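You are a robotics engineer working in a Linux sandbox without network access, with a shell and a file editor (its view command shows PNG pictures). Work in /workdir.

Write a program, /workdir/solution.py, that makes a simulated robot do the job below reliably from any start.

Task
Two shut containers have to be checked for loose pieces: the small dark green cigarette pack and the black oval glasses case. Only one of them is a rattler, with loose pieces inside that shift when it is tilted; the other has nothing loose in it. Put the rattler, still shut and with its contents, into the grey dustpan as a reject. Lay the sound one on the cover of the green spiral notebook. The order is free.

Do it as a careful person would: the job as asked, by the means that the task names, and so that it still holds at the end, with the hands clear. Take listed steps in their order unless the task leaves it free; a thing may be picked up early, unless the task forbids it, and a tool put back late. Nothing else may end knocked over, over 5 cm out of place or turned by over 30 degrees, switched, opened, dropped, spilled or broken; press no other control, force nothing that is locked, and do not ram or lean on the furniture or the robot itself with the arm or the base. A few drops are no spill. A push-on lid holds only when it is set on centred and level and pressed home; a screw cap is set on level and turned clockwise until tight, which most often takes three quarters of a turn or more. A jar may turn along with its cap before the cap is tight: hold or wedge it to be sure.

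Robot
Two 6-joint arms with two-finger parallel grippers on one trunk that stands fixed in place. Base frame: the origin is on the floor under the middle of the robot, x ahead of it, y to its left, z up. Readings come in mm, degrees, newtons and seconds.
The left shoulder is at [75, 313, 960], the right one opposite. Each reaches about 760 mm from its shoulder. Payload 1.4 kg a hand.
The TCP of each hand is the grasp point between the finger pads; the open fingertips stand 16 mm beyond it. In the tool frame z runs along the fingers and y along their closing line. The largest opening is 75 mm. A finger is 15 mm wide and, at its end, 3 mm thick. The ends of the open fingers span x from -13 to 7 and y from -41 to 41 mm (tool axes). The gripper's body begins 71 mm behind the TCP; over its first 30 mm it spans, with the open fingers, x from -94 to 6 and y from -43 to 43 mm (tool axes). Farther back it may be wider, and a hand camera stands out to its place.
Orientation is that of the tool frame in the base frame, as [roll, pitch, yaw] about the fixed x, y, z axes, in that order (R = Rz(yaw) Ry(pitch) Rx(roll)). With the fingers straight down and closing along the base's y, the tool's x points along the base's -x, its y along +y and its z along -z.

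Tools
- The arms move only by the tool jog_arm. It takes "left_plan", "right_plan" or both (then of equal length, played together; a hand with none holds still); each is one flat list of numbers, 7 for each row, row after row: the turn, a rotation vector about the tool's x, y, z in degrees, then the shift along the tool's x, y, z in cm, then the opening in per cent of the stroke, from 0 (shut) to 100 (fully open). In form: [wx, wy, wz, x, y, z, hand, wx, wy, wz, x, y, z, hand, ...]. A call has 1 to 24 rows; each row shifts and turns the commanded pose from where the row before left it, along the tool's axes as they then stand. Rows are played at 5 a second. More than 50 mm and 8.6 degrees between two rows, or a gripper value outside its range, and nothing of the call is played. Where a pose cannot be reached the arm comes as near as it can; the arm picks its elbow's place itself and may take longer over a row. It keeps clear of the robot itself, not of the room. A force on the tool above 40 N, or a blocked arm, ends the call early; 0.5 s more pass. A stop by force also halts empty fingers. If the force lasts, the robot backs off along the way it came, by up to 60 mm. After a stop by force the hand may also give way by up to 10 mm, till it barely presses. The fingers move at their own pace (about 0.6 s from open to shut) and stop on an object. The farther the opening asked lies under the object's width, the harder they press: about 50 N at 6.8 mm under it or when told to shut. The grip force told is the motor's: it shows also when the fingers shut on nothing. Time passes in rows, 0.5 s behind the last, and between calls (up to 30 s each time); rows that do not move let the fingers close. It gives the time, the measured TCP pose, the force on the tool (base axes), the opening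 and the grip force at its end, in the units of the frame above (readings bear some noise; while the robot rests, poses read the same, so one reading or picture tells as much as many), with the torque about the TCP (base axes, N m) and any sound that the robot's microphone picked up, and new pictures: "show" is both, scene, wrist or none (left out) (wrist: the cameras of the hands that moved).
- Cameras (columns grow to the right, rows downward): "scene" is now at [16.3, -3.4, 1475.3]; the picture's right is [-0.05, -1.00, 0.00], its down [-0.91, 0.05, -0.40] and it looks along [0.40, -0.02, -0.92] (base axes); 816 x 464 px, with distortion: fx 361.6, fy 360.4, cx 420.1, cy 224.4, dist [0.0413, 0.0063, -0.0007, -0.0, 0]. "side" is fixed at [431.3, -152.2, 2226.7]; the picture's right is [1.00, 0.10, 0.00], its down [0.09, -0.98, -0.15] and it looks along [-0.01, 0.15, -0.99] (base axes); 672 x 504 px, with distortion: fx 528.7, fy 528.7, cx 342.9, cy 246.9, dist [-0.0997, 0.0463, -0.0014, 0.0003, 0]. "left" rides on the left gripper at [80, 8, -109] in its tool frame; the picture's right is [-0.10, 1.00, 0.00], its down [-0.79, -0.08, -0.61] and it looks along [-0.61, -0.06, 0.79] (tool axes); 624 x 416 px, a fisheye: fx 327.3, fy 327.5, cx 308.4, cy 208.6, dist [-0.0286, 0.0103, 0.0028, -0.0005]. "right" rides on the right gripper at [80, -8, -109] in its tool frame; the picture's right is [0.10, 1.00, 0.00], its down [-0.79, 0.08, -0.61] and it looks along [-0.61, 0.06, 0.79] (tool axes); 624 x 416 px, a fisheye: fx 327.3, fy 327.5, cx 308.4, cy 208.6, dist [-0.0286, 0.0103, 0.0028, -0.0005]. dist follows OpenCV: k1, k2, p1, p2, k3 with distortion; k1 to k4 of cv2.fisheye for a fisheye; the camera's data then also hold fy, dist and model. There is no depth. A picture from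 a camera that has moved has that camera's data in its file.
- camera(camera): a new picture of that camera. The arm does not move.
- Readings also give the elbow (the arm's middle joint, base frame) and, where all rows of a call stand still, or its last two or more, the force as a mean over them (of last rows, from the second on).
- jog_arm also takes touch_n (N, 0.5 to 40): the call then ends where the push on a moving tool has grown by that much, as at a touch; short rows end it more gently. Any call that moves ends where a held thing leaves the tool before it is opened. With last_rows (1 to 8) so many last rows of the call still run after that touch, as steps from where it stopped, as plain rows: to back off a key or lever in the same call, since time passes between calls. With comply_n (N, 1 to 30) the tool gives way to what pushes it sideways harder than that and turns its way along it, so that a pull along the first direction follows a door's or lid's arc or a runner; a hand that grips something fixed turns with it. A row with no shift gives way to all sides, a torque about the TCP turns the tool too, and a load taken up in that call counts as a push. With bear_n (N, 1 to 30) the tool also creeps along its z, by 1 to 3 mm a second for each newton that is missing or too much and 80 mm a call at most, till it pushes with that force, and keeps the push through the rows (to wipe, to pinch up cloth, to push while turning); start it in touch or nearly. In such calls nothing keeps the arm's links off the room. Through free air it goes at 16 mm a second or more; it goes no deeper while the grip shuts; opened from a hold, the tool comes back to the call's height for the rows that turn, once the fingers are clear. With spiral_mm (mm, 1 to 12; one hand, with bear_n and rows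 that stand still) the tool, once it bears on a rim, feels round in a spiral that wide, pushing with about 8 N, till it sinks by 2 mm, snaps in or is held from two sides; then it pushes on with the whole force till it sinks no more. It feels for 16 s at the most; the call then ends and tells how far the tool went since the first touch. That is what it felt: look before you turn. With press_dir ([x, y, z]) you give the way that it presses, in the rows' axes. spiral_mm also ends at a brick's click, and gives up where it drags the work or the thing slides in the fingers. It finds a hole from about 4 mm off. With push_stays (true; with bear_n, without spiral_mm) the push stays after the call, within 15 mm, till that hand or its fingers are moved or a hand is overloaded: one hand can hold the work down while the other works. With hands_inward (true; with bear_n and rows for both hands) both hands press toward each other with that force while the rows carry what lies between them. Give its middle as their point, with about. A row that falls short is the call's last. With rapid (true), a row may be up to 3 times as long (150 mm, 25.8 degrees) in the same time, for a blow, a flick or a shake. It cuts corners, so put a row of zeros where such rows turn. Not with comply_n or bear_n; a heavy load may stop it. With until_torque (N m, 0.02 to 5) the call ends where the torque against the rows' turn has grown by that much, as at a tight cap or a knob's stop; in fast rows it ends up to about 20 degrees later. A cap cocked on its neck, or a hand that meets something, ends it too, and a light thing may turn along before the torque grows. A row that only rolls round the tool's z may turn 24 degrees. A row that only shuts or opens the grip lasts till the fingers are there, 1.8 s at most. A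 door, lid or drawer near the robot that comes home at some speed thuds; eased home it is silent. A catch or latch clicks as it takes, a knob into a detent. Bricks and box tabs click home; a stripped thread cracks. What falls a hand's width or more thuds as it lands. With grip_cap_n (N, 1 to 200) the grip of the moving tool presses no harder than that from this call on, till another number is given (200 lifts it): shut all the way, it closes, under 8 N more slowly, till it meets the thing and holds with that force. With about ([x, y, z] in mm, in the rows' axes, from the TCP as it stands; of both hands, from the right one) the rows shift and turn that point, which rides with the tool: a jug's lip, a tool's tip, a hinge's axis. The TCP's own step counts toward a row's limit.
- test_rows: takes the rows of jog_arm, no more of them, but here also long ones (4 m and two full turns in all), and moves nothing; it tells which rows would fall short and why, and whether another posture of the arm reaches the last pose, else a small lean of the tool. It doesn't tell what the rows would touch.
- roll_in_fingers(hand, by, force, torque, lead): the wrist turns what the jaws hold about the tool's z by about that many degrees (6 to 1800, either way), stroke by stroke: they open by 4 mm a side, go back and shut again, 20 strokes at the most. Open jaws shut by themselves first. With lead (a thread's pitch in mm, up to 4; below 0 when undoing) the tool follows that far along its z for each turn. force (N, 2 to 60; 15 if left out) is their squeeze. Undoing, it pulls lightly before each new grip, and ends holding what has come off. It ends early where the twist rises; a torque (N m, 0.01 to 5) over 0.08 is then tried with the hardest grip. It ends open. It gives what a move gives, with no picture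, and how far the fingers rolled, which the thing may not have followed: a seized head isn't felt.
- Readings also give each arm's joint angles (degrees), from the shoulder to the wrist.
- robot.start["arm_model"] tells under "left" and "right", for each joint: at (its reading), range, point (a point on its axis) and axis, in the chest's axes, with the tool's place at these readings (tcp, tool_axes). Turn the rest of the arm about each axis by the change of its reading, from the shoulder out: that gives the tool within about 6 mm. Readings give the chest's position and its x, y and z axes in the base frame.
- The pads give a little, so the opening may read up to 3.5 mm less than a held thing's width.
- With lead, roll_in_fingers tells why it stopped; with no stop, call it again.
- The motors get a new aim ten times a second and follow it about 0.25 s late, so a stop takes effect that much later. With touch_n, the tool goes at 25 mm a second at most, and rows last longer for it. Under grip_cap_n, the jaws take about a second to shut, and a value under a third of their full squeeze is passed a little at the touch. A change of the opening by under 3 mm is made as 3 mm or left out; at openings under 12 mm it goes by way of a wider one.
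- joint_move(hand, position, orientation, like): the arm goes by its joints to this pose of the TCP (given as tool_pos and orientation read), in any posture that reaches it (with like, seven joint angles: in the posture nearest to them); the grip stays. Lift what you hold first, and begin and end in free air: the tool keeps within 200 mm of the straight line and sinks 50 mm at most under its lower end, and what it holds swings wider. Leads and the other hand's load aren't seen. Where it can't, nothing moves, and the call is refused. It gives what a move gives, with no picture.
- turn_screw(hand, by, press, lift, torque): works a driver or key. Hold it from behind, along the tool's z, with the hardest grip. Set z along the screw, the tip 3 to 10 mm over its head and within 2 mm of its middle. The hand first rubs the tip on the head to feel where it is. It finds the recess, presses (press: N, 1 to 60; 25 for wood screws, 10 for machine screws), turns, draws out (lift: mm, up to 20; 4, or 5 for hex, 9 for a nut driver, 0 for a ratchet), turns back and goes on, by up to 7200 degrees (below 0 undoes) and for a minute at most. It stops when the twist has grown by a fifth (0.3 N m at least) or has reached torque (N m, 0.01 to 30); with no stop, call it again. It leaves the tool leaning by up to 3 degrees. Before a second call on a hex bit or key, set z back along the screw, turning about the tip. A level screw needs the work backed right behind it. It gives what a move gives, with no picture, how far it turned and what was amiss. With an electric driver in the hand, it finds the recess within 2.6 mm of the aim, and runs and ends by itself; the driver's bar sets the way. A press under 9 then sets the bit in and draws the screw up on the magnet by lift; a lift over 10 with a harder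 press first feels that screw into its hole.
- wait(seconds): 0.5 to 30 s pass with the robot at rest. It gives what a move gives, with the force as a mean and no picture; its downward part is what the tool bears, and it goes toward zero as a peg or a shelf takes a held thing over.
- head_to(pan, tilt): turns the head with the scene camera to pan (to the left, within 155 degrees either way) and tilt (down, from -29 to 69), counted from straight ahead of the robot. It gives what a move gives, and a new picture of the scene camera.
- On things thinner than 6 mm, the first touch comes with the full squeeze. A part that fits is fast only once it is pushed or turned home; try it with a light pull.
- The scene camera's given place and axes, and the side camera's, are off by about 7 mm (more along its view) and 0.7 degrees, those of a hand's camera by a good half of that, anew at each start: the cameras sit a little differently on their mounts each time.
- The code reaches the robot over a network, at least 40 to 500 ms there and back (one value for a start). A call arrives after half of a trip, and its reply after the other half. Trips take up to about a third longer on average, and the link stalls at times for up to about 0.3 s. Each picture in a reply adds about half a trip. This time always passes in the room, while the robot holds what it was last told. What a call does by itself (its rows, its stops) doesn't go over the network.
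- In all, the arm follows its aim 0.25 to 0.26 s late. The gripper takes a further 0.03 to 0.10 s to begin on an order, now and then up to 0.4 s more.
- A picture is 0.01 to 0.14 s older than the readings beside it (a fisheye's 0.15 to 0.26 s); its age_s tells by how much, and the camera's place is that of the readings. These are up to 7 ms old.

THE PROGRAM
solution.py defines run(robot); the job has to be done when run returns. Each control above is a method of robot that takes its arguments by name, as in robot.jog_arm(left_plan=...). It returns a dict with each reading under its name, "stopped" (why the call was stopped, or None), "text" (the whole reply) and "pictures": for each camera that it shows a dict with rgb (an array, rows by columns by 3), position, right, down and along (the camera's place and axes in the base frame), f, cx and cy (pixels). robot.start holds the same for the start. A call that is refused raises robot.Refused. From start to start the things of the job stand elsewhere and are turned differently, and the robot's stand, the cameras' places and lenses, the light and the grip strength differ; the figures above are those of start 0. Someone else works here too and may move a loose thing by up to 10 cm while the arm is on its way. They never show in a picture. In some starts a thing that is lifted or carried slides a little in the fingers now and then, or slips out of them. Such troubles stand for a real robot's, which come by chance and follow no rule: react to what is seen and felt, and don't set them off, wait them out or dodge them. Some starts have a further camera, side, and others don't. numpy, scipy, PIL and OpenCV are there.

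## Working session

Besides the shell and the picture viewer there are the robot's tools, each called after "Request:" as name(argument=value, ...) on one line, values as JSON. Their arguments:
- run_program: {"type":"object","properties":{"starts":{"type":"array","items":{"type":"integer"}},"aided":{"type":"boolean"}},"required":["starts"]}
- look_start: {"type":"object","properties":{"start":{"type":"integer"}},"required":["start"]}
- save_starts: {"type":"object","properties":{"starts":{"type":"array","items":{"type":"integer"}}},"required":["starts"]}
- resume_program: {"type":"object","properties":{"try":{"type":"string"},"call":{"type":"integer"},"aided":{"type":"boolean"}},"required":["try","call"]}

Start 0 reads:
time_s: 0.0
left_tool_pos: [239.9, 486.9, 996.2]
left_orientation: [179.4, -0.1, -180.0]
left_contact_force: [-0.2, 0.0, -0.9]
left_moment: [0.04, 0.0, -0.01]
left_width: 75.0
left_grasp_force: 0.0
left_joint angles: [-39.6, 4.0, 0.0, 96.7, 79.0, 90.5, -39.6]
left_elbow: [90.0, 325.1, 1222.9]
right_tool_pos: [259.6, -86.2, 997.8]
right_orientation: [-179.9, 0.2, -179.8]
right_contact_force: [1.2, 0.4, -0.2]
right_moment: [0.01, -0.03, -0.01]
right_width: 75.0
right_grasp_force: 0.2
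right_joint angles: [41.4, 11.5, 0.0, 87.9, 80.6, 90.3, 41.2]
right_elbow: [114.1, -252.0, 1219.1]
chest position: [-0.0, -0.1, 960.2]
chest axes: [[1.0, 0.0, 0.0], [0.0, 1.0, 0.0], [0.0, 0.0, 1.0]]
head pan, tilt: [-3.1, 66.2]
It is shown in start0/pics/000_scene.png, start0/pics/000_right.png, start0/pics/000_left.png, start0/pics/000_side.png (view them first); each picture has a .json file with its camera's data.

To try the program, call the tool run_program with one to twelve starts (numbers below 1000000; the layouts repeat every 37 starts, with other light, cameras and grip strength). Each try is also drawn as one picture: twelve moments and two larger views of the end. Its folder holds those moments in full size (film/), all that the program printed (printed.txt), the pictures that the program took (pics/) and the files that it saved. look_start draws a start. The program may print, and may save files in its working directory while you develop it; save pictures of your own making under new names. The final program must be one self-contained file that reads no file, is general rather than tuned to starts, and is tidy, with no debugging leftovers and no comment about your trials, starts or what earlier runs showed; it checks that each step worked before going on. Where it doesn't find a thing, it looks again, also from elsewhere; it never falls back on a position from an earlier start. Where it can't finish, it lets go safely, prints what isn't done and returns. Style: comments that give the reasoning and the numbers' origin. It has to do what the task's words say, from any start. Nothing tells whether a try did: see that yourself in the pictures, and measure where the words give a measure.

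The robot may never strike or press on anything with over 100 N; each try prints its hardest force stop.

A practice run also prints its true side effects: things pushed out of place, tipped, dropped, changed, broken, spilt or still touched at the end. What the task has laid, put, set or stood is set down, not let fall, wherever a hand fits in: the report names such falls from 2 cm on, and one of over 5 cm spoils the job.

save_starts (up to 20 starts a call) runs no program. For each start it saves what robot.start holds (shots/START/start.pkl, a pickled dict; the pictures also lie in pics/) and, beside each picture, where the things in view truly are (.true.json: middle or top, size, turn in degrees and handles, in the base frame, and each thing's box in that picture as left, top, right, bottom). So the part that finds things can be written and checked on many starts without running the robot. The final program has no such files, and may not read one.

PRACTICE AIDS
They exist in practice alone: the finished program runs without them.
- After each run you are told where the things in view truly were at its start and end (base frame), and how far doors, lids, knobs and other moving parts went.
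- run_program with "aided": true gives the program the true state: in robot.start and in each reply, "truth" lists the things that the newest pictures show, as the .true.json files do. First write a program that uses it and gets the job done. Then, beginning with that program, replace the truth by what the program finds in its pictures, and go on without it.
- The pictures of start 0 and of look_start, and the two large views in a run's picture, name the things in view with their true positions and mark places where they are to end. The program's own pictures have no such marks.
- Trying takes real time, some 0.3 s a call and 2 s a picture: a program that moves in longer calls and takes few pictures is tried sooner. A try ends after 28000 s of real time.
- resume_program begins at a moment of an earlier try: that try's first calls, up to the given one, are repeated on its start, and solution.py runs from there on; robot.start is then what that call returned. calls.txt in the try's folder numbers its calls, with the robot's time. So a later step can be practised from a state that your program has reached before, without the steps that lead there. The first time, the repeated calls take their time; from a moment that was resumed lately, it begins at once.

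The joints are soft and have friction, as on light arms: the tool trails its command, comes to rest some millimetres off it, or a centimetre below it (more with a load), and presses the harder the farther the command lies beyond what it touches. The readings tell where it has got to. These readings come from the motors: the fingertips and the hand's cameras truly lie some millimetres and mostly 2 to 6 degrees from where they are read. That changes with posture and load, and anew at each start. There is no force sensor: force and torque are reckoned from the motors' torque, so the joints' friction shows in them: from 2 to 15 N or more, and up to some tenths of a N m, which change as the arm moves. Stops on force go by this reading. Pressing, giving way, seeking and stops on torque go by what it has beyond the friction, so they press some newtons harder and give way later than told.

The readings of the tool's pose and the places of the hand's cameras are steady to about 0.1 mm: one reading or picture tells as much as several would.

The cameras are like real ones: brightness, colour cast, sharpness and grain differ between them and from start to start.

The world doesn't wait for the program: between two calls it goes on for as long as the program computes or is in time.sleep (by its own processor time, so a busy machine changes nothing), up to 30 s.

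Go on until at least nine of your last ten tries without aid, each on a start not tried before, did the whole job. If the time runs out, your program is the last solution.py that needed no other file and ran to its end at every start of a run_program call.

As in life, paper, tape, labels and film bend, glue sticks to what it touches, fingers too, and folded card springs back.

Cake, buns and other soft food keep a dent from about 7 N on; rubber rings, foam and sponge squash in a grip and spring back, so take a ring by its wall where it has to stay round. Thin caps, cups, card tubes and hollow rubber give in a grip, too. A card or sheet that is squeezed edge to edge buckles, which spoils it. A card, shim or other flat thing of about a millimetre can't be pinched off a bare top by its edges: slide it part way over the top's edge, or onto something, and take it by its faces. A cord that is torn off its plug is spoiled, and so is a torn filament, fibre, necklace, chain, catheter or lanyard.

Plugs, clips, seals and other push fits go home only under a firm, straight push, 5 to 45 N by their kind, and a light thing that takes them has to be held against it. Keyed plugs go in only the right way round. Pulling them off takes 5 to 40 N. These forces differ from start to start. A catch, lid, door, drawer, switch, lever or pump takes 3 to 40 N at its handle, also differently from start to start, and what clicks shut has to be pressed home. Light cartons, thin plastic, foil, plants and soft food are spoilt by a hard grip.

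```bash
cd /workdir; ls -laR . | head -60; nproc; free -g; python3 -c "import cv2, scipy, numpy; print(cv2.__version__, scipy.__version__, numpy.__version__)"; pip list 2>/dev/null | head -60
```

```text
.:
total 16
drwxr-xr-x  4 agent agent 4096 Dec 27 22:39 .
drwxr-xr-x 22 root  root  4096 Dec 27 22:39 ..
drwxr-xr-x  2 agent agent 4096 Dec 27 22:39 pics
drwxr-xr-x  3 agent agent 4096 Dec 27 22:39 start0

./pics:
total 8
drwxr-xr-x 2 agent agent 4096 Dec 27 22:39 .
drwxr-xr-x 4 agent agent 4096 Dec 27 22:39 ..

./start0:
total 12
drwxr-xr-x 3 agent agent 4096 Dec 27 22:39 .
drwxr-xr-x 4 agent agent 4096 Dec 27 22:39 ..
drwxr-xr-x 2 agent agent 4096 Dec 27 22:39 pics

./start0/pics:
total 1532
drwxr-xr-x 2 agent agent   4096 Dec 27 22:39 .
drwxr-xr-x 3 agent agent   4096 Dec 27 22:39 ..
-rw-r--r-- 1 agent agent    274 Jan  1  1970 000_left.json
-rw-r--r-- 1 agent agent 286094 Jan  1  1970 000_left.png
-rw-r--r-- 1 agent agent    273 Jan  1  1970 000_right.json
-rw-r--r-- 1 agent agent 315405 Jan  1  1970 000_right.png
-rw-r--r-- 1 agent agent    271 Jan  1  1970 000_scene.json
-rw-r--r-- 1 agent agent 447054 Jan  1  1970 000_scene.png
-rw-r--r-- 1 agent agent    274 Jan  1  1970 000_side.json
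-rw-r--r-- 1 agent agent 486068 Jan  1  1970 000_side.png
2
               total        used        free      shared  buff/cache   available
Mem:               3           0           3           0           0           3
Swap:              0           0           0
4.12.0 1.16.1 2.3.5
```

View /workdir/start0/pics/000_scene.png

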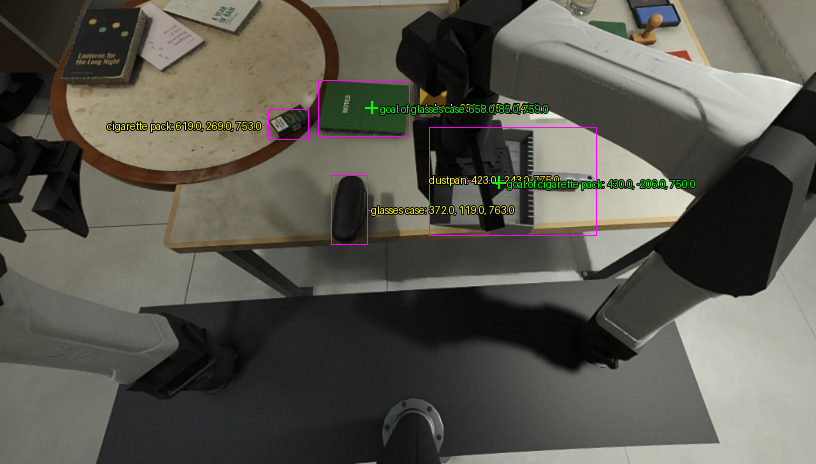

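View /workdir/start0/pics/000_right.png

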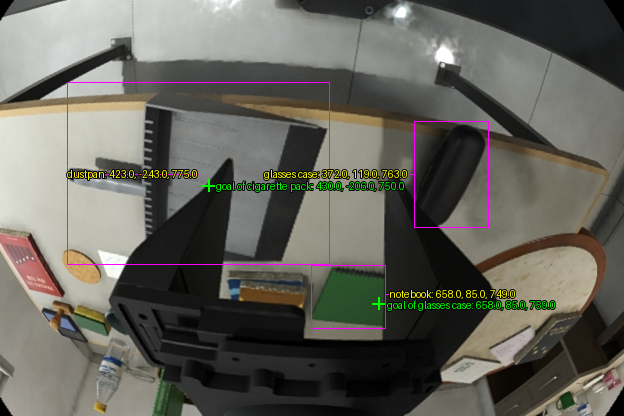

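View /workdir/start0/pics/000_left.png

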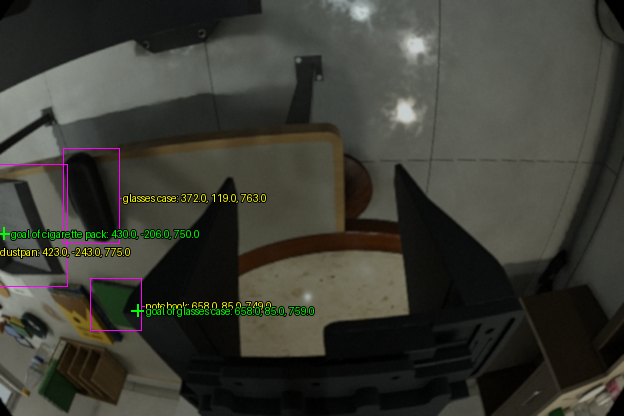

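View /workdir/start0/pics/000_side.png

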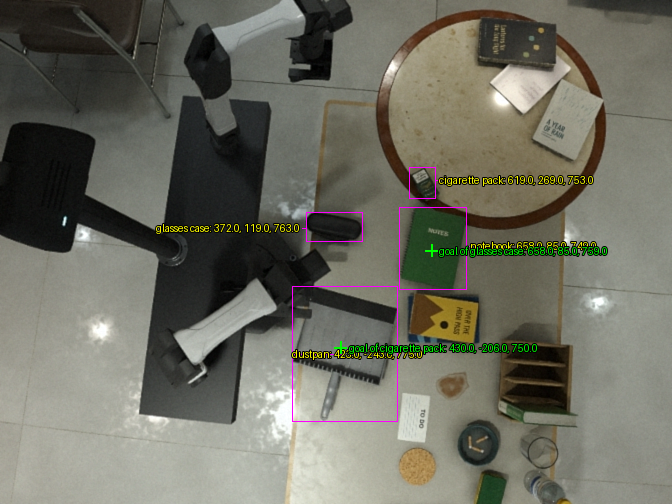

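Request:
save_starts(starts=[0,1,2,3,4,5,6,7,8,9,10,11,12,13,14,15,16,17,18,19])

```text
shots/0: start.pkl, pics/000_scene.true.json, pics/000_right.true.json, pics/000_left.true.json, pics/000_side.true.json
shots/1: start.pkl, pics/000_scene.true.json, pics/000_right.true.json, pics/000_left.true.json, pics/000_side.true.json
shots/2: start.pkl, pics/000_scene.true.json, pics/000_right.true.json, pics/000_left.true.json, pics/000_side.true.json
shots/3: start.pkl, pics/000_scene.true.json, pics/000_right.true.json, pics/000_left.true.json, pics/000_side.true.json
shots/4: start.pkl, pics/000_scene.true.json, pics/000_right.true.json, pics/000_left.true.json, pics/000_side.true.json
shots/5: start.pkl, pics/000_scene.true.json, pics/000_right.true.json, pics/000_left.true.json, pics/000_side.true.json
shots/6: start.pkl, pics/000_scene.true.json, pics/000_right.true.json, pics/000_left.true.json, pics/000_side.true.json
shots/7: start.pkl, pics/000_scene.true.json, pics/000_right.true.json, pics/000_left.true.json, pics/000_side.true.json
shots/8: start.pkl, pics/000_scene.true.json, pics/000_right.true.json, pics/000_left.true.json, pics/000_side.true.json
shots/9: start.pkl, pics/000_scene.true.json, pics/000_right.true.json, pics/000_left.true.json, pics/000_side.true.json
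shots/10: start.pkl, pics/000_scene.true.json, pics/000_right.true.json, pics/000_left.true.json, pics/000_side.true.json
shots/11: start.pkl, pics/000_scene.true.json, pics/000_right.true.json, pics/000_left.true.json, pics/000_side.true.json
shots/12: start.pkl, pics/000_scene.true.json, pics/000_right.true.json, pics/000_left.true.json, pics/000_side.true.json
shots/13: start.pkl, pics/000_scene.true.json, pics/000_right.true.json, pics/000_left.true.json, pics/000_side.true.json
shots/14: start.pkl, pics/000_scene.true.json, pics/000_right.true.json, pics/000_left.true.json, pics/000_side.true.json
shots/15: start.pkl, pics/000_scene.true.json, pics/000_right.true.json, pics/000_left.true.json, pics/000_side.true.json
shots/16: start.pkl, pics/000_scene.true.json, pics/000_right.true.json, pics/000_left.true.json, pics/000_side.true.json
shots/17: start.pkl, pics/000_scene.true.json, pics/000_right.true.json, pics/000_left.true.json, pics/000_side.true.json
shots/18: start.pkl, pics/000_scene.true.json, pics/000_right.true.json, pics/000_left.true.json, pics/000_side.true.json
shots/19: start.pkl, pics/000_scene.true.json, pics/000_right.true.json, pics/000_left.true.json, pics/000_side.true.json
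```

Request:
save_starts(starts=[20,21,22,23,24,25,26,27,28,29,30,31,32,33,34,35,36,37,38,39])

```text
shots/20: start.pkl, pics/000_scene.true.json, pics/000_right.true.json, pics/000_left.true.json, pics/000_side.true.json
shots/21: start.pkl, pics/000_scene.true.json, pics/000_right.true.json, pics/000_left.true.json, pics/000_side.true.json
shots/22: start.pkl, pics/000_scene.true.json, pics/000_right.true.json, pics/000_left.true.json, pics/000_side.true.json
shots/23: start.pkl, pics/000_scene.true.json, pics/000_right.true.json, pics/000_left.true.json, pics/000_side.true.json
shots/24: start.pkl, pics/000_scene.true.json, pics/000_right.true.json, pics/000_left.true.json, pics/000_side.true.json
shots/25: start.pkl, pics/000_scene.true.json, pics/000_right.true.json, pics/000_left.true.json, pics/000_side.true.json
shots/26: start.pkl, pics/000_scene.true.json, pics/000_right.true.json, pics/000_left.true.json, pics/000_side.true.json
shots/27: start.pkl, pics/000_scene.true.json, pics/000_right.true.json, pics/000_left.true.json, pics/000_side.true.json
shots/28: start.pkl, pics/000_scene.true.json, pics/000_right.true.json, pics/000_left.true.json, pics/000_side.true.json
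shots/29: start.pkl, pics/000_scene.true.json, pics/000_right.true.json, pics/000_left.true.json, pics/000_side.true.json
shots/30: start.pkl, pics/000_scene.true.json, pics/000_right.true.json, pics/000_left.true.json, pics/000_side.true.json
shots/31: start.pkl, pics/000_scene.true.json, pics/000_right.true.json, pics/000_left.true.json, pics/000_side.true.json
shots/32: start.pkl, pics/000_scene.true.json, pics/000_right.true.json, pics/000_left.true.json, pics/000_side.true.json
shots/33: start.pkl, pics/000_scene.true.json, pics/000_right.true.json, pics/000_left.true.json, pics/000_side.true.json
shots/34: start.pkl, pics/000_scene.true.json, pics/000_right.true.json, pics/000_left.true.json, pics/000_side.true.json
shots/35: start.pkl, pics/000_scene.true.json, pics/000_right.true.json, pics/000_left.true.json, pics/000_side.true.json
shots/36: start.pkl, pics/000_scene.true.json, pics/000_right.true.json, pics/000_left.true.json, pics/000_side.true.json
shots/37: start.pkl, pics/000_scene.true.json, pics/000_right.true.json, pics/000_left.true.json, pics/000_side.true.json
shots/38: start.pkl, pics/000_scene.true.json, pics/000_right.true.json, pics/000_left.true.json, pics/000_side.true.json
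shots/39: start.pkl, pics/000_scene.true.json, pics/000_right.true.json, pics/000_left.true.json, pics/000_side.true.json
```

```bash
cd /workdir; cat shots/0/pics/000_scene.true.json; echo; cat shots/0/pics/000_side.true.json; echo; python3 -c "
import pickle, pprint
d=pickle.load(open('shots/0/start.pkl','rb'))
for k,v in d.items():
    if k=='pictures':
        for c,p in v.items(): print(c,{a:(b if a!='rgb' else b.shape) for a,b in p.items()})
    else: print(k, repr(v))
"
```

```text
{"time_s": 0.0, "things": [{"name": "cigarette pack", "centre": [619.0, 269.0, 753.0], "size": [46.0, 76.0, 21.0], "yaw": -146.0, "tilt": 0, "foot_top_z": [743.0, 764.0], "box": [268, 109, 308, 139]}, {"name": "dustpan", "centre": [423.0, -243.0, 775.0], "size": [343.0, 245.0, 64.0], "yaw": 80.0, "tilt": 0, "foot_top_z": [743.0, 807.0], "handles": [[403.0, -360.0, 792.0]], "box": [429, 127, 596, 235]}, {"name": "glasses case", "centre": [372.0, 119.0, 763.0], "size": [159.0, 64.0, 40.0], "yaw": -6.0, "tilt": 1, "foot_top_z": [742.0, 784.0], "box": [331, 175, 367, 244]}, {"name": "notebook", "centre": [658.0, 85.0, 749.0], "size": [155.0, 210.0, 13.0], "yaw": -7.0, "tilt": 0, "foot_top_z": [743.0, 756.0], "box": [318, 80, 409, 136]}]}
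{"time_s": 0.0, "things": [{"name": "cigarette pack", "centre": [619.0, 269.0, 753.0], "size": [46.0, 76.0, 21.0], "yaw": -146.0, "tilt": 0, "foot_top_z": [743.0, 764.0], "box": [409, 167, 435, 198]}, {"name": "dustpan", "centre": [423.0, -243.0, 775.0], "size": [343.0, 245.0, 64.0], "yaw": 80.0, "tilt": 0, "foot_top_z": [743.0, 807.0], "handles": [[403.0, -360.0, 792.0]], "box": [292, 286, 397, 421]}, {"name": "glasses case", "centre": [372.0, 119.0, 763.0], "size": [159.0, 64.0, 40.0], "yaw": -6.0, "tilt": 1, "foot_top_z": [742.0, 784.0], "box": [306, 212, 362, 241]}, {"name": "notebook", "centre": [658.0, 85.0, 749.0], "size": [155.0, 210.0, 13.0], "yaw": -7.0, "tilt": 0, "foot_top_z": [743.0, 756.0], "box": [399, 207, 466, 289]}]}
stopped None
text 'time_s: 0.0\nleft_tool_pos: [239.9, 486.9, 996.2]\nleft_orientation: [179.4, -0.1, -180.0]\nleft_contact_force: [-0.2, 0.0, -0.9]\nleft_moment: [0.04, 0.0, -0.01]\nleft_width: 75.0\nleft_grasp_force: 0.0\nleft_joint angles: [-39.6, 4.0, 0.0, 96.7, 79.0, 90.5, -39.6]\nleft_elbow: [90.0, 325.1, 1222.9]\nright_tool_pos: [259.6, -86.2, 997.8]\nright_orientation: [-179.9, 0.2, -179.8]\nright_contact_force: [1.2, 0.4, -0.2]\nright_moment: [0.01, -0.03, -0.01]\nright_width: 75.0\nright_grasp_force: 0.2\nright_joint angles: [41.4, 11.5, 0.0, 87.9, 80.6, 90.3, 41.2]\nright_elbow: [114.1, -252.0, 1219.1]\nchest position: [-0.0, -0.1, 960.2]\nchest axes: [[1.0, 0.0, 0.0], [0.0, 1.0, 0.0], [0.0, 0.0, 1.0]]\nhead pan, tilt: [-3.1, 66.2]'
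time_s 0.0
left_tool_pos [239.9, 486.9, 996.2]
left_orientation [179.4, -0.1, -180.0]
left_contact_force [-0.2, 0.0, -0.9]
left_moment [0.04, 0.0, -0.01]
left_width 75.0
left_grasp_force 0.0
left_joint angles [-39.6, 4.0, 0.0, 96.7, 79.0, 90.5, -39.6]
left_elbow [90.0, 325.1, 1222.9]
right_tool_pos [259.6, -86.2, 997.8]
right_orientation [-179.9, 0.2, -179.8]
right_contact_force [1.2, 0.4, -0.2]
right_moment [0.01, -0.03, -0.01]
right_width 75.0
right_grasp_force 0.2
right_joint angles [41.4, 11.5, 0.0, 87.9, 80.6, 90.3, 41.2]
right_elbow [114.1, -252.0, 1219.1]
chest position [-0.0, -0.1, 960.2]
chest axes [[1.0, 0.0, 0.0], [0.0, 1.0, 0.0], [0.0, 0.0, 1.0]]
head pan, tilt [-3.1, 66.2]
scene {'position': array([  16.3,   -3.4, 1475.3]), 'right': array([-0.0543, -0.9985,  0.    ]), 'down': array([-0.9138,  0.0497, -0.4031]), 'along': array([ 0.4025, -0.0219, -0.9152]), 'f': 361.6, 'cx': 420.1, 'cy': 224.4, 'fy': 360.4, 'dist': array([ 0.0413,  0.0063, -0.0007, -0.    ,  0.    ]), 'model': 'radial', 'age_s': 0.049, 'rgb': (464, 816, 3)}
right {'position': array([ 179.3,  -94.6, 1106.5]), 'right': array([-0.101 ,  0.9949, -0.0028]), 'down': array([0.7852, 0.0814, 0.6139]), 'along': array([ 0.6111,  0.0597, -0.7894]), 'f': 327.3, 'cx': 308.4, 'cy': 208.6, 'fy': 327.5, 'dist': array([-0.0286,  0.0103,  0.0028, -0.0005]), 'model': 'fisheye', 'age_s': 0.238, 'rgb': (416, 624, 3)}
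left {'position': array([ 159.9,  493.6, 1106.1]), 'right': array([0.0979, 0.9952, 0.0091]), 'down': array([ 0.7893, -0.0833,  0.6084]), 'along': array([ 0.6062, -0.0524, -0.7936]), 'f': 327.3, 'cx': 308.4, 'cy': 208.6, 'fy': 327.5, 'dist': array([-0.0286,  0.0103,  0.0028, -0.0005]), 'model': 'fisheye', 'age_s': 0.223, 'rgb': (416, 624, 3)}
side {'position': array([ 431.3, -152.2, 2226.7]), 'right': array([0.9954, 0.0959, 0.    ]), 'down': array([ 0.0948, -0.9841, -0.1501]), 'along': array([-0.0144,  0.1494, -0.9887]), 'f': 528.7, 'cx': 342.9, 'cy': 246.9, 'fy': 528.7, 'dist': array([-0.0997,  0.0463, -0.0014,  0.0003,  0.    ]), 'model': 'radial', 'age_s': 0.09, 'rgb': (504, 672, 3)}
arm_model {'left': {'at': [-39.58, 4.03, 0.0, 96.74, 78.96, 90.51, -39.61], 'range': [[-148.0, 173.0], [-88.0, 118.0], [0.0, 0.0], [2.0, 175.0], [-88.0, 88.0], [2.0, 178.0], [-118.0, 118.0]], 'point': [[60.0, 300.0, -40.9], [75.4, 312.7, 0.0], [75.4, 312.7, 0.0], [89.7, 324.6, 263.3], [283.9, 485.1, 276.5], [314.6, 510.5, 202.6], [284.1, 485.6, 167.2]], 'axis': [[0.0, 0.0, -1.0], [-0.6372, 0.7707, 0.0], [0.0, 0.0, 0.0], [-0.6372, 0.7707, 0.0], [-0.6372, 0.7707, 0.0], [0.7707, 0.6372, 0.0045], [0.0021, -0.0097, 1.0]], 'slides': [False, False, False, False, False, False, False], 'tcp': [239.8, 486.9, 36.3], 'tool_axes': [[-1.0, 0.0004, 0.0021], [0.0004, 1.0, 0.0097], [-0.0021, 0.0097, -1.0]]}, 'right': {'at': [41.41, 11.45, 0.0, 87.89, 80.55, 90.25, 41.2], 'range': [[-148.0, 173.0], [-88.0, 118.0], [0.0, 0.0], [2.0, 175.0], [-88.0, 88.0], [2.0, 178.0], [-118.0, 118.0]], 'point': [[60.0, -300.0, -40.9], [75.0, -286.8, 0.0], [75.0, -286.8, 0.0], [114.3, -252.1, 258.7], [302.9, -85.7, 278.2], [332.6, -59.5, 204.3], [303.2, -85.7, 168.9]], 'axis': [[0.0, 0.0, 1.0], [-0.6615, 0.75, 0.0], [0.0, 0.0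, 0.0], [-0.6615, 0.75, 0.0], [-0.6615, 0.75, 0.0], [-0.75, -0.6615, -0.0019], [0.0043, -0.0021, -1.0]], 'slides': [False, False, False, False, False, False, False], 'tcp': [259.7, -86.2, 37.7], 'tool_axes': [[-1.0, -0.0036, -0.0043], [-0.0036, 1.0, -0.0021], [0.0043, -0.0021, -1.0]]}}
```

```bash
cd /workdir; mkdir -p dev; cat > dev/summ.py <<'E'
import pickle, json, glob, os
for s in range(40):
    d=pickle.load(open(f'shots/{s}/start.pkl','rb'))
    th={}
    for f in glob.glob(f'shots/{s}/pics/*.true.json'):
        for t in json.load(open(f))['things']: th[t['name']]=t
    print(s, list(d['pictures']), d['head pan, tilt'], 'L',d['left_tool_pos'],'R',d['right_tool_pos'], d['pictures']['scene']['position'], d['pictures']['scene']['f'])
    for n in sorted(th):
        t=th[n]; print('    ',n,t['centre'],t['size'],t['yaw'],t['tilt'],t['foot_top_z'])
E
python3 dev/summ.py
```

```text
0 ['scene', 'right', 'left', 'side'] [-3.1, 66.2] L [239.9, 486.9, 996.2] R [259.6, -86.2, 997.8] [  16.3   -3.4 1475.3] 361.6
     cigarette pack [619.0, 269.0, 753.0] [46.0, 76.0, 21.0] -146.0 0 [743.0, 764.0]
     dustpan [423.0, -243.0, 775.0] [343.0, 245.0, 64.0] 80.0 0 [743.0, 807.0]
     glasses case [372.0, 119.0, 763.0] [159.0, 64.0, 40.0] -6.0 1 [742.0, 784.0]
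     notebook [658.0, 85.0, 749.0] [155.0, 210.0, 13.0] -7.0 0 [743.0, 756.0]
1 ['scene', 'right', 'left', 'side'] [-16.4, 64.3] L [261.4, 462.4, 997.0] R [297.5, -151.5, 998.0] [  16.5  -18.4 1477.3] 291.9
     cigarette pack [776.0, 307.0, 753.0] [46.0, 76.0, 21.0] -4.0 0 [743.0, 764.0]
     dustpan [437.0, -358.0, 775.0] [343.0, 245.0, 64.0] 89.0 0 [743.0, 807.0]
     glasses case [374.0, 56.0, 763.0] [159.0, 64.0, 40.0] -161.0 0 [743.0, 783.0]
     notebook [590.0, -35.0, 749.0] [155.0, 210.0, 13.0] 85.0 0 [743.0, 756.0]
2 ['scene', 'right', 'left', 'side'] [-28.6, 67.0] L [267.0, 459.8, 996.8] R [310.3, -120.3, 998.3] [   7.9  -29.4 1474.4] 280.6
     blue paperback book [650.0, -165.0, 747.0] [129.0, 198.0, 9.0] -86.0 0 [743.0, 752.0]
     cigarette pack [764.0, 179.0, 753.0] [46.0, 76.0, 21.0] 44.0 0 [743.0, 764.0]Traceback (most recent call last):
  File "/workdir/dev/summ.py", line 9, in <module>
    t=th[n]; print('    ',n,t['centre'],t['size'],t['yaw'],t['tilt'],t['foot_top_z'])
                                        ~^^^^^^^^
KeyError: 'size'
```

```bash
cd /workdir; cat > dev/mont.py <<'E'
import sys, cv2, numpy as np, pickle
def mont(ims, cols, out, scale=1):
    h=max(i.shape[0] for i in ims); w=max(i.shape[1] for i in ims)
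    rows=(len(ims)+cols-1)//cols
    M=np.zeros((rows*h,cols*w,3),np.uint8)
    for k,i in enumerate(ims):
        M[(k//cols)*h:(k//cols)*h+i.shape[0],(k%cols)*w:(k%cols)*w+i.shape[1]]=i
    if scale!=1: M=cv2.resize(M,None,fx=scale,fy=scale,interpolation=cv2.INTER_AREA if scale<1 else cv2.INTER_CUBIC)
    cv2.imwrite(out,M)
if __name__=='__main__':
    cam=sys.argv[1]; a,b=int(sys.argv[2]),int(sys.argv[3])
    ims=[]
    for s in range(a,b):
        d=pickle.load(open(f'shots/{s}/start.pkl','rb'))
        im=d['pictures'][cam]['rgb'][:,:,::-1].copy()
        cv2.putText(im,str(s),(10,im.shape[0]-10),0,1,(0,255,255),2)
        ims.append(im)
    mont(ims,int(sys.argv[4]),sys.argv[5])
E
python3 dev/mont.py scene 1 7 2 dev/m1.png; python3 dev/mont.py side 1 7 3 dev/m2.png
```

```text
(no output)
```

View /workdir/dev/m1.png

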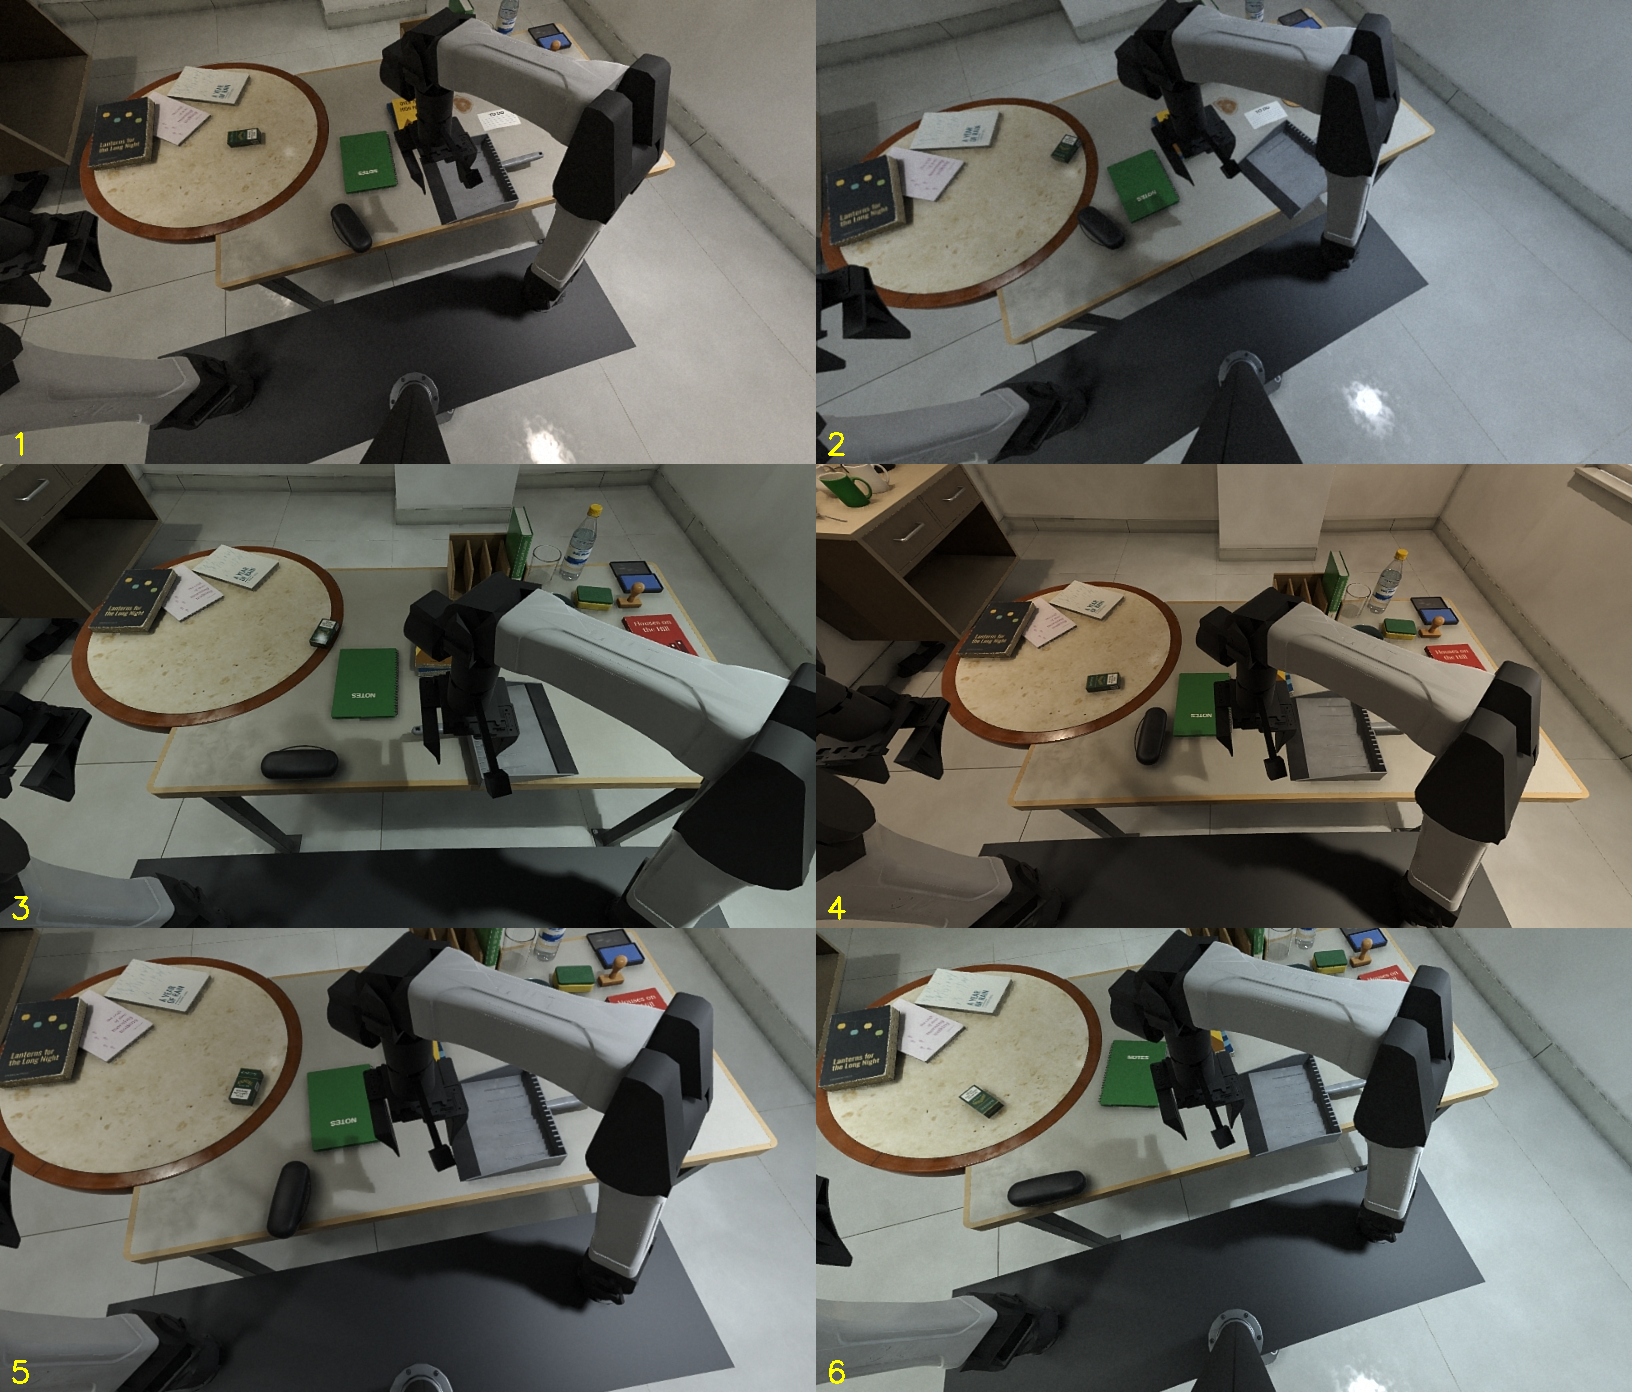

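```bash
cd /workdir; cat > dev/summ.py <<'E'
import pickle, json, glob, os
names=set()
for s in range(40):
    d=pickle.load(open(f'shots/{s}/start.pkl','rb'))
    th={}
    for f in glob.glob(f'shots/{s}/pics/*.true.json'):
        for t in json.load(open(f))['things']: th[t['name']]=t
    names|=set(th)
    o=f"{s:2d} {len(d['pictures'])} f{d['pictures']['scene']['f']:.0f} "
    for n in ['cigarette pack','glasses case','notebook','dustpan']:
        t=th.get(n)
        if t is None: o+=' | none'; continue
        if 'size' not in t: o+=' | '+str(t); continue
        o+=' | %4d %4d %3d y%4d t%d'%(*t['centre'],t['yaw'],t['tilt'])
    print(o,[n for n in th if n not in ['cigarette pack','glasses case','notebook','dustpan']])
print(names)
E
python3 dev/summ.py; cat shots/2/pics/000_scene.true.json
```

```text
 0 4 f362  |  619  269 753 y-146 t0 |  372  119 763 y  -6 t1 |  658   85 749 y  -7 t0 |  423 -243 775 y  80 t0 []
 1 4 f292  |  776  307 753 y  -4 t0 |  374   56 763 y-161 t0 |  590  -35 749 y  85 t0 |  437 -358 775 y  89 t0 []
 2 4 f281  |  764  179 753 y  44 t0 |  444  170 763 y-158 t1 |  530   20 749 y  90 t0 |  378 -444 775 y 103 t0 ['cover of the yellow paperback book', 'front half of the yellow paperback book', 'yellow paperback book', 'cover of the blue paperback book', 'front half of the blue paperback book', 'blue paperback book']
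 3 4 f368  |  749  244 753 y  74 t0 |  355  244 763 y  90 t1 |  580  120 749 y  90 t0 |  430 -159 775 y -83 t0 []
 4 4 f312  |  605  359 753 y   8 t0 |  423  198 763 y 177 t1 |  530   70 749 y  90 t0 |  423 -318 775 y  90 t0 ['cigarette pack lid', 'cover of the yellow paperback book', 'front half of the yellow paperback book']
 5 4 f388  |  613  287 753 y-107 t0 |  321  196 763 y -15 t1 |  530   70 749 y  90 t0 |  423 -318 775 y  90 t0 ['cover of the yellow paperback book', 'front half of the yellow paperback book', 'yellow paperback book', 'cover of the blue paperback book', 'front half of the blue paperback book']
 6 4 f330  |  637  470 753 y 130 t0 |  347  321 763 y -93 t1 |  623   89 749 y-108 t0 |  406 -320 775 y  85 t0 []
 7 4 f287  |  673  261 753 y -12 t0 |  320  246 763 y -37 t1 |  568   15 749 y -88 t0 |  423 -368 775 y  90 t0 ['cigarette pack lid']
 8 4 f340  |  710  407 753 y-135 t0 |  318  340 763 y -83 t1 |  498   77 749 y  82 t0 |  378 -343 775 y  88 t0 ['cover of the yellow paperback book', 'front half of the yellow paperback book', 'yellow paperback book']
 9 4 f340  |  762  202 753 y -61 t0 |  418  340 763 y -34 t1 |  466   34 749 y -28 t0 |  473 -318 775 y  90 t0 []
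10 4 f290  |  682  322 753 y -87 t0 |  333  218 763 y -60 t1 |  573   88 749 y -83 t0 |  423 -318 775 y  90 t0 ['cover of the yellow paperback book', 'front half of the yellow paperback book', 'yellow paperback book']
11 4 f313  |  624  376 753 y  51 t0 |  399  320 763 y  62 t1 |  464   74 749 y-164 t0 |  447 -309 775 y  86 t0 []
12 4 f319  |  560  356 753 y-155 t0 |  351  252 763 y-106 t1 |  548  146 749 y  81 t0 |  395 -313 775 y  85 t0 ['cover of the yellow paperback book', 'front half of the yellow paperback book', 'yellow paperback book', 'cover of the blue paperback book']
13 4 f288  |  606  406 753 y -13 t0 |  340  375 763 y  16 t1 |  527  143 749 y 105 t0 |  423 -268 775 y  90 t0 ['cover of the yellow paperback book', 'front half of the yellow paperback book', 'yellow paperback book', 'cover of the blue paperback book']
14 4 f317  |  709  509 753 y -66 t0 |  496  307 763 y  79 t1 |  621   99 749 y-103 t0 |  470 -240 775 y -86 t0 []
15 4 f290  |  769  314 753 y   8 t0 |  366  244 763 y -61 t1 |  619  125 749 y-101 t0 |  473 -268 775 y  90 t0 []
16 4 f382  |  582  526 753 y  97 t0 |  284  161 763 y 123 t1 |  573   37 749 y  54 t0 |  760 -209 775 y -48 t0 ['cigarette pack lid']
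17 4 f296  |  674  353 753 y  85 t0 |  313  374 763 y 130 t1 |  435   72 749 y-100 t0 |  397 -299 775 y  86 t0 ['cigarette pack lid', 'cover of the yellow paperback book', 'front half of the yellow paperback book', 'yellow paperback book', 'cover of the blue paperback book', 'front half of the blue paperback book']
18 4 f287  |  663  254 753 y -35 t0 |  387  344 763 y  33 t1 |  647   66 749 y  95 t0 |  406 -389 775 y  93 t0 []
19 4 f344  |  733  343 753 y 179 t0 |  444  346 763 y 143 t1 |  567  128 749 y  84 t0 |  439 -239 775 y  91 t0 []
20 4 f324  |  770  310 753 y  69 t0 |  266  171 763 y  44 t1 |  556   96 749 y  95 t0 |  352 -313 775 y  87 t0 ['cover of the yellow paperback book', 'front half of the yellow paperback book', 'yellow paperback book', 'cover of the blue paperback book', 'front half of the blue paperback book', 'blue paperback book']
21 4 f282  |  790  406 753 y-144 t0 |  359  366 763 y  85 t1 |  591   79 749 y 109 t0 |  473 -318 775 y  90 t0 []
22 4 f297  |  752  294 753 y  84 t0 |  309  256 763 y 100 t1 |  571  -15 749 y -84 t0 |  373 -418 775 y  90 t0 ['cover of the yellow paperback book', 'front half of the yellow paperback book', 'yellow paperback book', 'cover of the blue paperback book', 'front half of the blue paperback book', 'blue paperback book']
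23 4 f314  |  745  265 753 y  74 t0 |  265  121 763 y 103 t1 |  519  -20 749 y-104 t0 |  373 -418 775 y  90 t0 ['cover of the yellow paperback book', 'front half of the yellow paperback book', 'yellow paperback book', 'cover of the blue paperback book', 'front half of the blue paperback book', 'blue paperback book']
24 4 f340  |  732  318 753 y  76 t0 |  353  355 763 y-131 t1 |  422   93 749 y -95 t0 |  376 -428 775 y  92 t0 ['cover of the yellow paperback book', 'front half of the yellow paperback book']
25 4 f320  |  800  327 753 y -63 t0 |  377  281 763 y-147 t1 |  467   63 749 y  87 t0 |  423 -368 775 y  90 t0 []
26 4 f361  |  575  444 753 y  98 t0 |  398  319 763 y  -8 t1 |  474  134 749 y 101 t0 |  473 -268 775 y  90 t0 ['cigarette pack lid']
27 4 f302  |  794  297 753 y-147 t0 |  377  279 763 y -73 t1 |  513   35 749 y -92 t0 |  431 -442 775 y  79 t0 ['cover of the yellow paperback book', 'front half of the yellow paperback book']
28 4 f317  |  737  340 753 y  34 t0 |  385  352 763 y 101 t1 |  468   88 749 y -90 t0 |  408 -186 775 y -94 t0 []
29 4 f339  |  756  328 753 y 177 t0 |  404  160 763 y -74 t1 |  667   92 749 y  96 t0 |  485 -198 775 y -97 t0 []
30 4 f389  |  791  411 753 y-156 t0 |  386  281 763 y-163 t1 |  555  109 749 y  84 t0 |  473 -268 775 y  90 t0 []
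31 4 f312  |  734  284 753 y  66 t0 |  329  370 763 y -32 t1 |  461  140 749 y  68 t0 |  423 -268 775 y  90 t0 ['cover of the yellow paperback book', 'front half of the yellow paperback book', 'yellow paperback book', 'cover of the blue paperback book']
32 4 f382  |  694  329 753 y-149 t0 |  336  309 763 y  42 t1 |  450   11 749 y   0 t0 |  397 -323 775 y  85 t0 ['cover of the yellow paperback book', 'front half of the yellow paperback book', 'yellow paperback book']
33 4 f356  |  639  363 753 y  31 t0 |  383  225 763 y  97 t1 |  580  120 749 y  90 t0 |  432 -154 775 y -91 t0 []
34 4 f386  |  800  342 753 y -86 t0 |  391  227 763 y -88 t1 |  503   19 749 y  76 t0 |  427 -325 775 y-101 t0 []
35 4 f312  |  794  251 753 y-131 t0 |  396  323 763 y 103 t1 |  615   48 749 y 108 t0 |  432 -275 775 y -79 t0 []
36 4 f283  |  628  479 753 y -22 t0 |  380  371 763 y   0 t1 |  527  107 749 y -57 t0 |  426 -238 775 y -77 t0 []
37 4 f305  |  619  269 753 y-146 t0 |  372  119 763 y  -6 t1 |  658   85 749 y  -7 t0 |  423 -243 775 y  80 t0 ['cigarette pack lid']
38 4 f387  |  776  307 753 y  -4 t0 |  374   56 763 y-161 t0 |  590  -35 749 y  85 t0 |  437 -358 775 y  89 t0 []
39 4 f388  |  764  179 753 y  44 t0 |  444  170 763 y-158 t1 |  530   20 749 y  90 t0 |  378 -444 775 y 103 t0 ['cover of the yellow paperback book', 'front half of the yellow paperback book', 'yellow paperback book', 'cover of the blue paperback book', 'front half of the blue paperback book', 'blue paperback book']
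{'cover of the blue paperback book', 'yellow paperback book', 'cover of the yellow paperback book', 'cigarette pack lid', 'cigarette pack', 'blue paperback book', 'notebook', 'dustpan', 'front half of the blue paperback book', 'front half of the yellow paperback book', 'glasses case'}
{"time_s": 0.0, "things": [{"name": "cigarette pack", "centre": [764.0, 179.0, 753.0], "size": [46.0, 76.0, 21.0], "yaw": 44.0, "tilt": 0, "foot_top_z": [743.0, 764.0], "box": [239, 134, 267, 161]}, {"name": "dustpan", "centre": [378.0, -444.0, 775.0], "size": [343.0, 245.0, 64.0], "yaw": 103.0, "tilt": 0, "foot_top_z": [743.0, 807.0], "handles": [[404.0, -560.0, 792.0]], "box": [422, 119, 511, 220]}, {"name": "glasses case", "centre": [444.0, 170.0, 763.0], "size": [159.0, 64.0, 40.0], "yaw": -158.0, "tilt": 1, "foot_top_z": [742.0, 784.0], "box": [261, 206, 309, 250]}, {"name": "notebook", "centre": [530.0, 20.0, 749.0], "size": [155.0, 210.0, 13.0], "yaw": 90.0, "tilt": 0, "foot_top_z": [743.0, 756.0], "box": [291, 149, 364, 224]}, {"name": "cover of the yellow paperback book", "centre": [648.0, -162.0, 775.0], "handles": [[644.0, -215.0, 776.0]], "moves": "turns", "axis": [-1.0, 0.07, 0.0], "pivot": [652.0, -107.0, 776.0], "now": -0.0, "shut_open": [0.0, 180.0], "box": [340, 110, 364, 153]}, {"name": "front half of the yellow paperback book", "centre": [648.0, -162.0, 772.0], "handles": [[644.0, -215.0, 771.0]], "moves": "turns", "axis": [-1.0, 0.07, 0.0], "pivot": [652.0, -107.0, 768.0], "now": -0.0, "shut_open": [0.0, 180.0]}, {"name": "yellow paperback book", "centre": [648.0, -162.0, 765.0], "size": [111.0, 178.0, 8.0], "yaw": -94.0, "tilt": 0, "foot_top_z": [761.0, 768.0]}, {"name": "cover of the blue paperback book", "centre": [650.0, -165.0, 760.0], "handles": [[654.0, -227.0, 761.0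]], "moves": "turns", "axis": [-1.0, -0.07, 0.0], "pivot": [646.0, -101.0, 761.0], "now": -0.0, "shut_open": [0.0, 180.0], "box": [335, 116, 368, 159]}, {"name": "front half of the blue paperback book", "centre": [650.0, -165.0, 756.0], "handles": [[654.0, -227.0, 756.0]], "moves": "turns", "axis": [-1.0, -0.07, 0.0], "pivot": [646.0, -101.0, 752.0], "now": -0.0, "shut_open": [0.0, 180.0]}, {"name": "blue paperback book", "centre": [650.0, -165.0, 747.0], "size": [129.0, 198.0, 9.0], "yaw": -86.0, "tilt": 0, "foot_top_z": [743.0, 752.0], "box": [336, 121, 389, 163]}]}
```

```bash
cd /workdir; cat > dev/m3.py <<'E'
import sys; sys.path.insert(0,'dev')
from mont import *
ims=[]
for s in [9,14,16,20,23,24,26,34,36,11,17,28]:
    d=pickle.load(open(f'shots/{s}/start.pkl','rb'))
    im=d['pictures']['side']['rgb'][:,:,::-1].copy()
    cv2.putText(im,str(s),(10,im.shape[0]-10),0,1,(0,255,255),2)
    ims.append(im)
mont(ims,3,'dev/m2.png',0.85)
E
python3 dev/m3.py; grep -h -o '{"name": "cigarette pack lid[^}]*}' shots/4/pics/*.true.json shots/16/pics/*.true.json
```

```text
{"name": "cigarette pack lid", "centre": [599.0, 400.0, 756.0], "handles": [[600.0, 393.0, 764.0]], "moves": "turns", "axis": [-0.99, -0.14, 0.0], "pivot": [600.0, 397.0, 743.0], "now": -0.0, "shut_open": [0.0, 150.0], "box": [260, 263, 284, 291]}
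{"name": "cigarette pack lid", "centre": [599.0, 400.0, 756.0], "handles": [[600.0, 393.0, 764.0]], "moves": "turns", "axis": [-0.99, -0.14, 0.0], "pivot": [600.0, 397.0, 743.0], "now": -0.0, "shut_open": [0.0, 150.0], "box": [497, 275, 509, 291]}
{"name": "cigarette pack lid", "centre": [599.0, 400.0, 756.0], "handles": [[600.0, 393.0, 764.0]], "moves": "turns", "axis": [-0.99, -0.14, 0.0], "pivot": [600.0, 397.0, 743.0], "now": -0.0, "shut_open": [0.0, 150.0], "box": [270, 210, 282, 228]}
{"name": "cigarette pack lid", "centre": [599.0, 400.0, 756.0], "handles": [[600.0, 393.0, 764.0]], "moves": "turns", "axis": [-0.99, -0.14, 0.0], "pivot": [600.0, 397.0, 743.0], "now": -0.0, "shut_open": [0.0, 150.0], "box": [350, 403, 370, 425]}
{"name": "cigarette pack lid", "centre": [541.0, 521.0, 756.0], "handles": [[548.0, 522.0, 764.0]], "moves": "turns", "axis": [0.13, -0.99, 0.0], "pivot": [544.0, 521.0, 743.0], "now": -0.0, "shut_open": [0.0, 150.0], "box": [484, 196, 513, 222]}
{"name": "cigarette pack lid", "centre": [541.0, 521.0, 756.0], "handles": [[548.0, 522.0, 764.0]], "moves": "turns", "axis": [0.13, -0.99, 0.0], "pivot": [544.0, 521.0, 743.0], "now": -0.0, "shut_open": [0.0, 150.0], "box": [555, 264, 577, 282]}
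{"name": "cigarette pack lid", "centre": [541.0, 521.0, 756.0], "handles": [[548.0, 522.0, 764.0]], "moves": "turns", "axis": [0.13, -0.99, 0.0], "pivot": [544.0, 521.0, 743.0], "now": -0.0, "shut_open": [0.0, 150.0], "box": [262, 183, 284, 199]}
{"name": "cigarette pack lid", "centre": [541.0, 521.0, 756.0], "handles": [[548.0, 522.0, 764.0]], "moves": "turns", "axis": [0.13, -0.99, 0.0], "pivot": [544.0, 521.0, 743.0], "now": -0.0, "shut_open": [0.0, 150.0], "box": [511, 343, 535, 355]}
```

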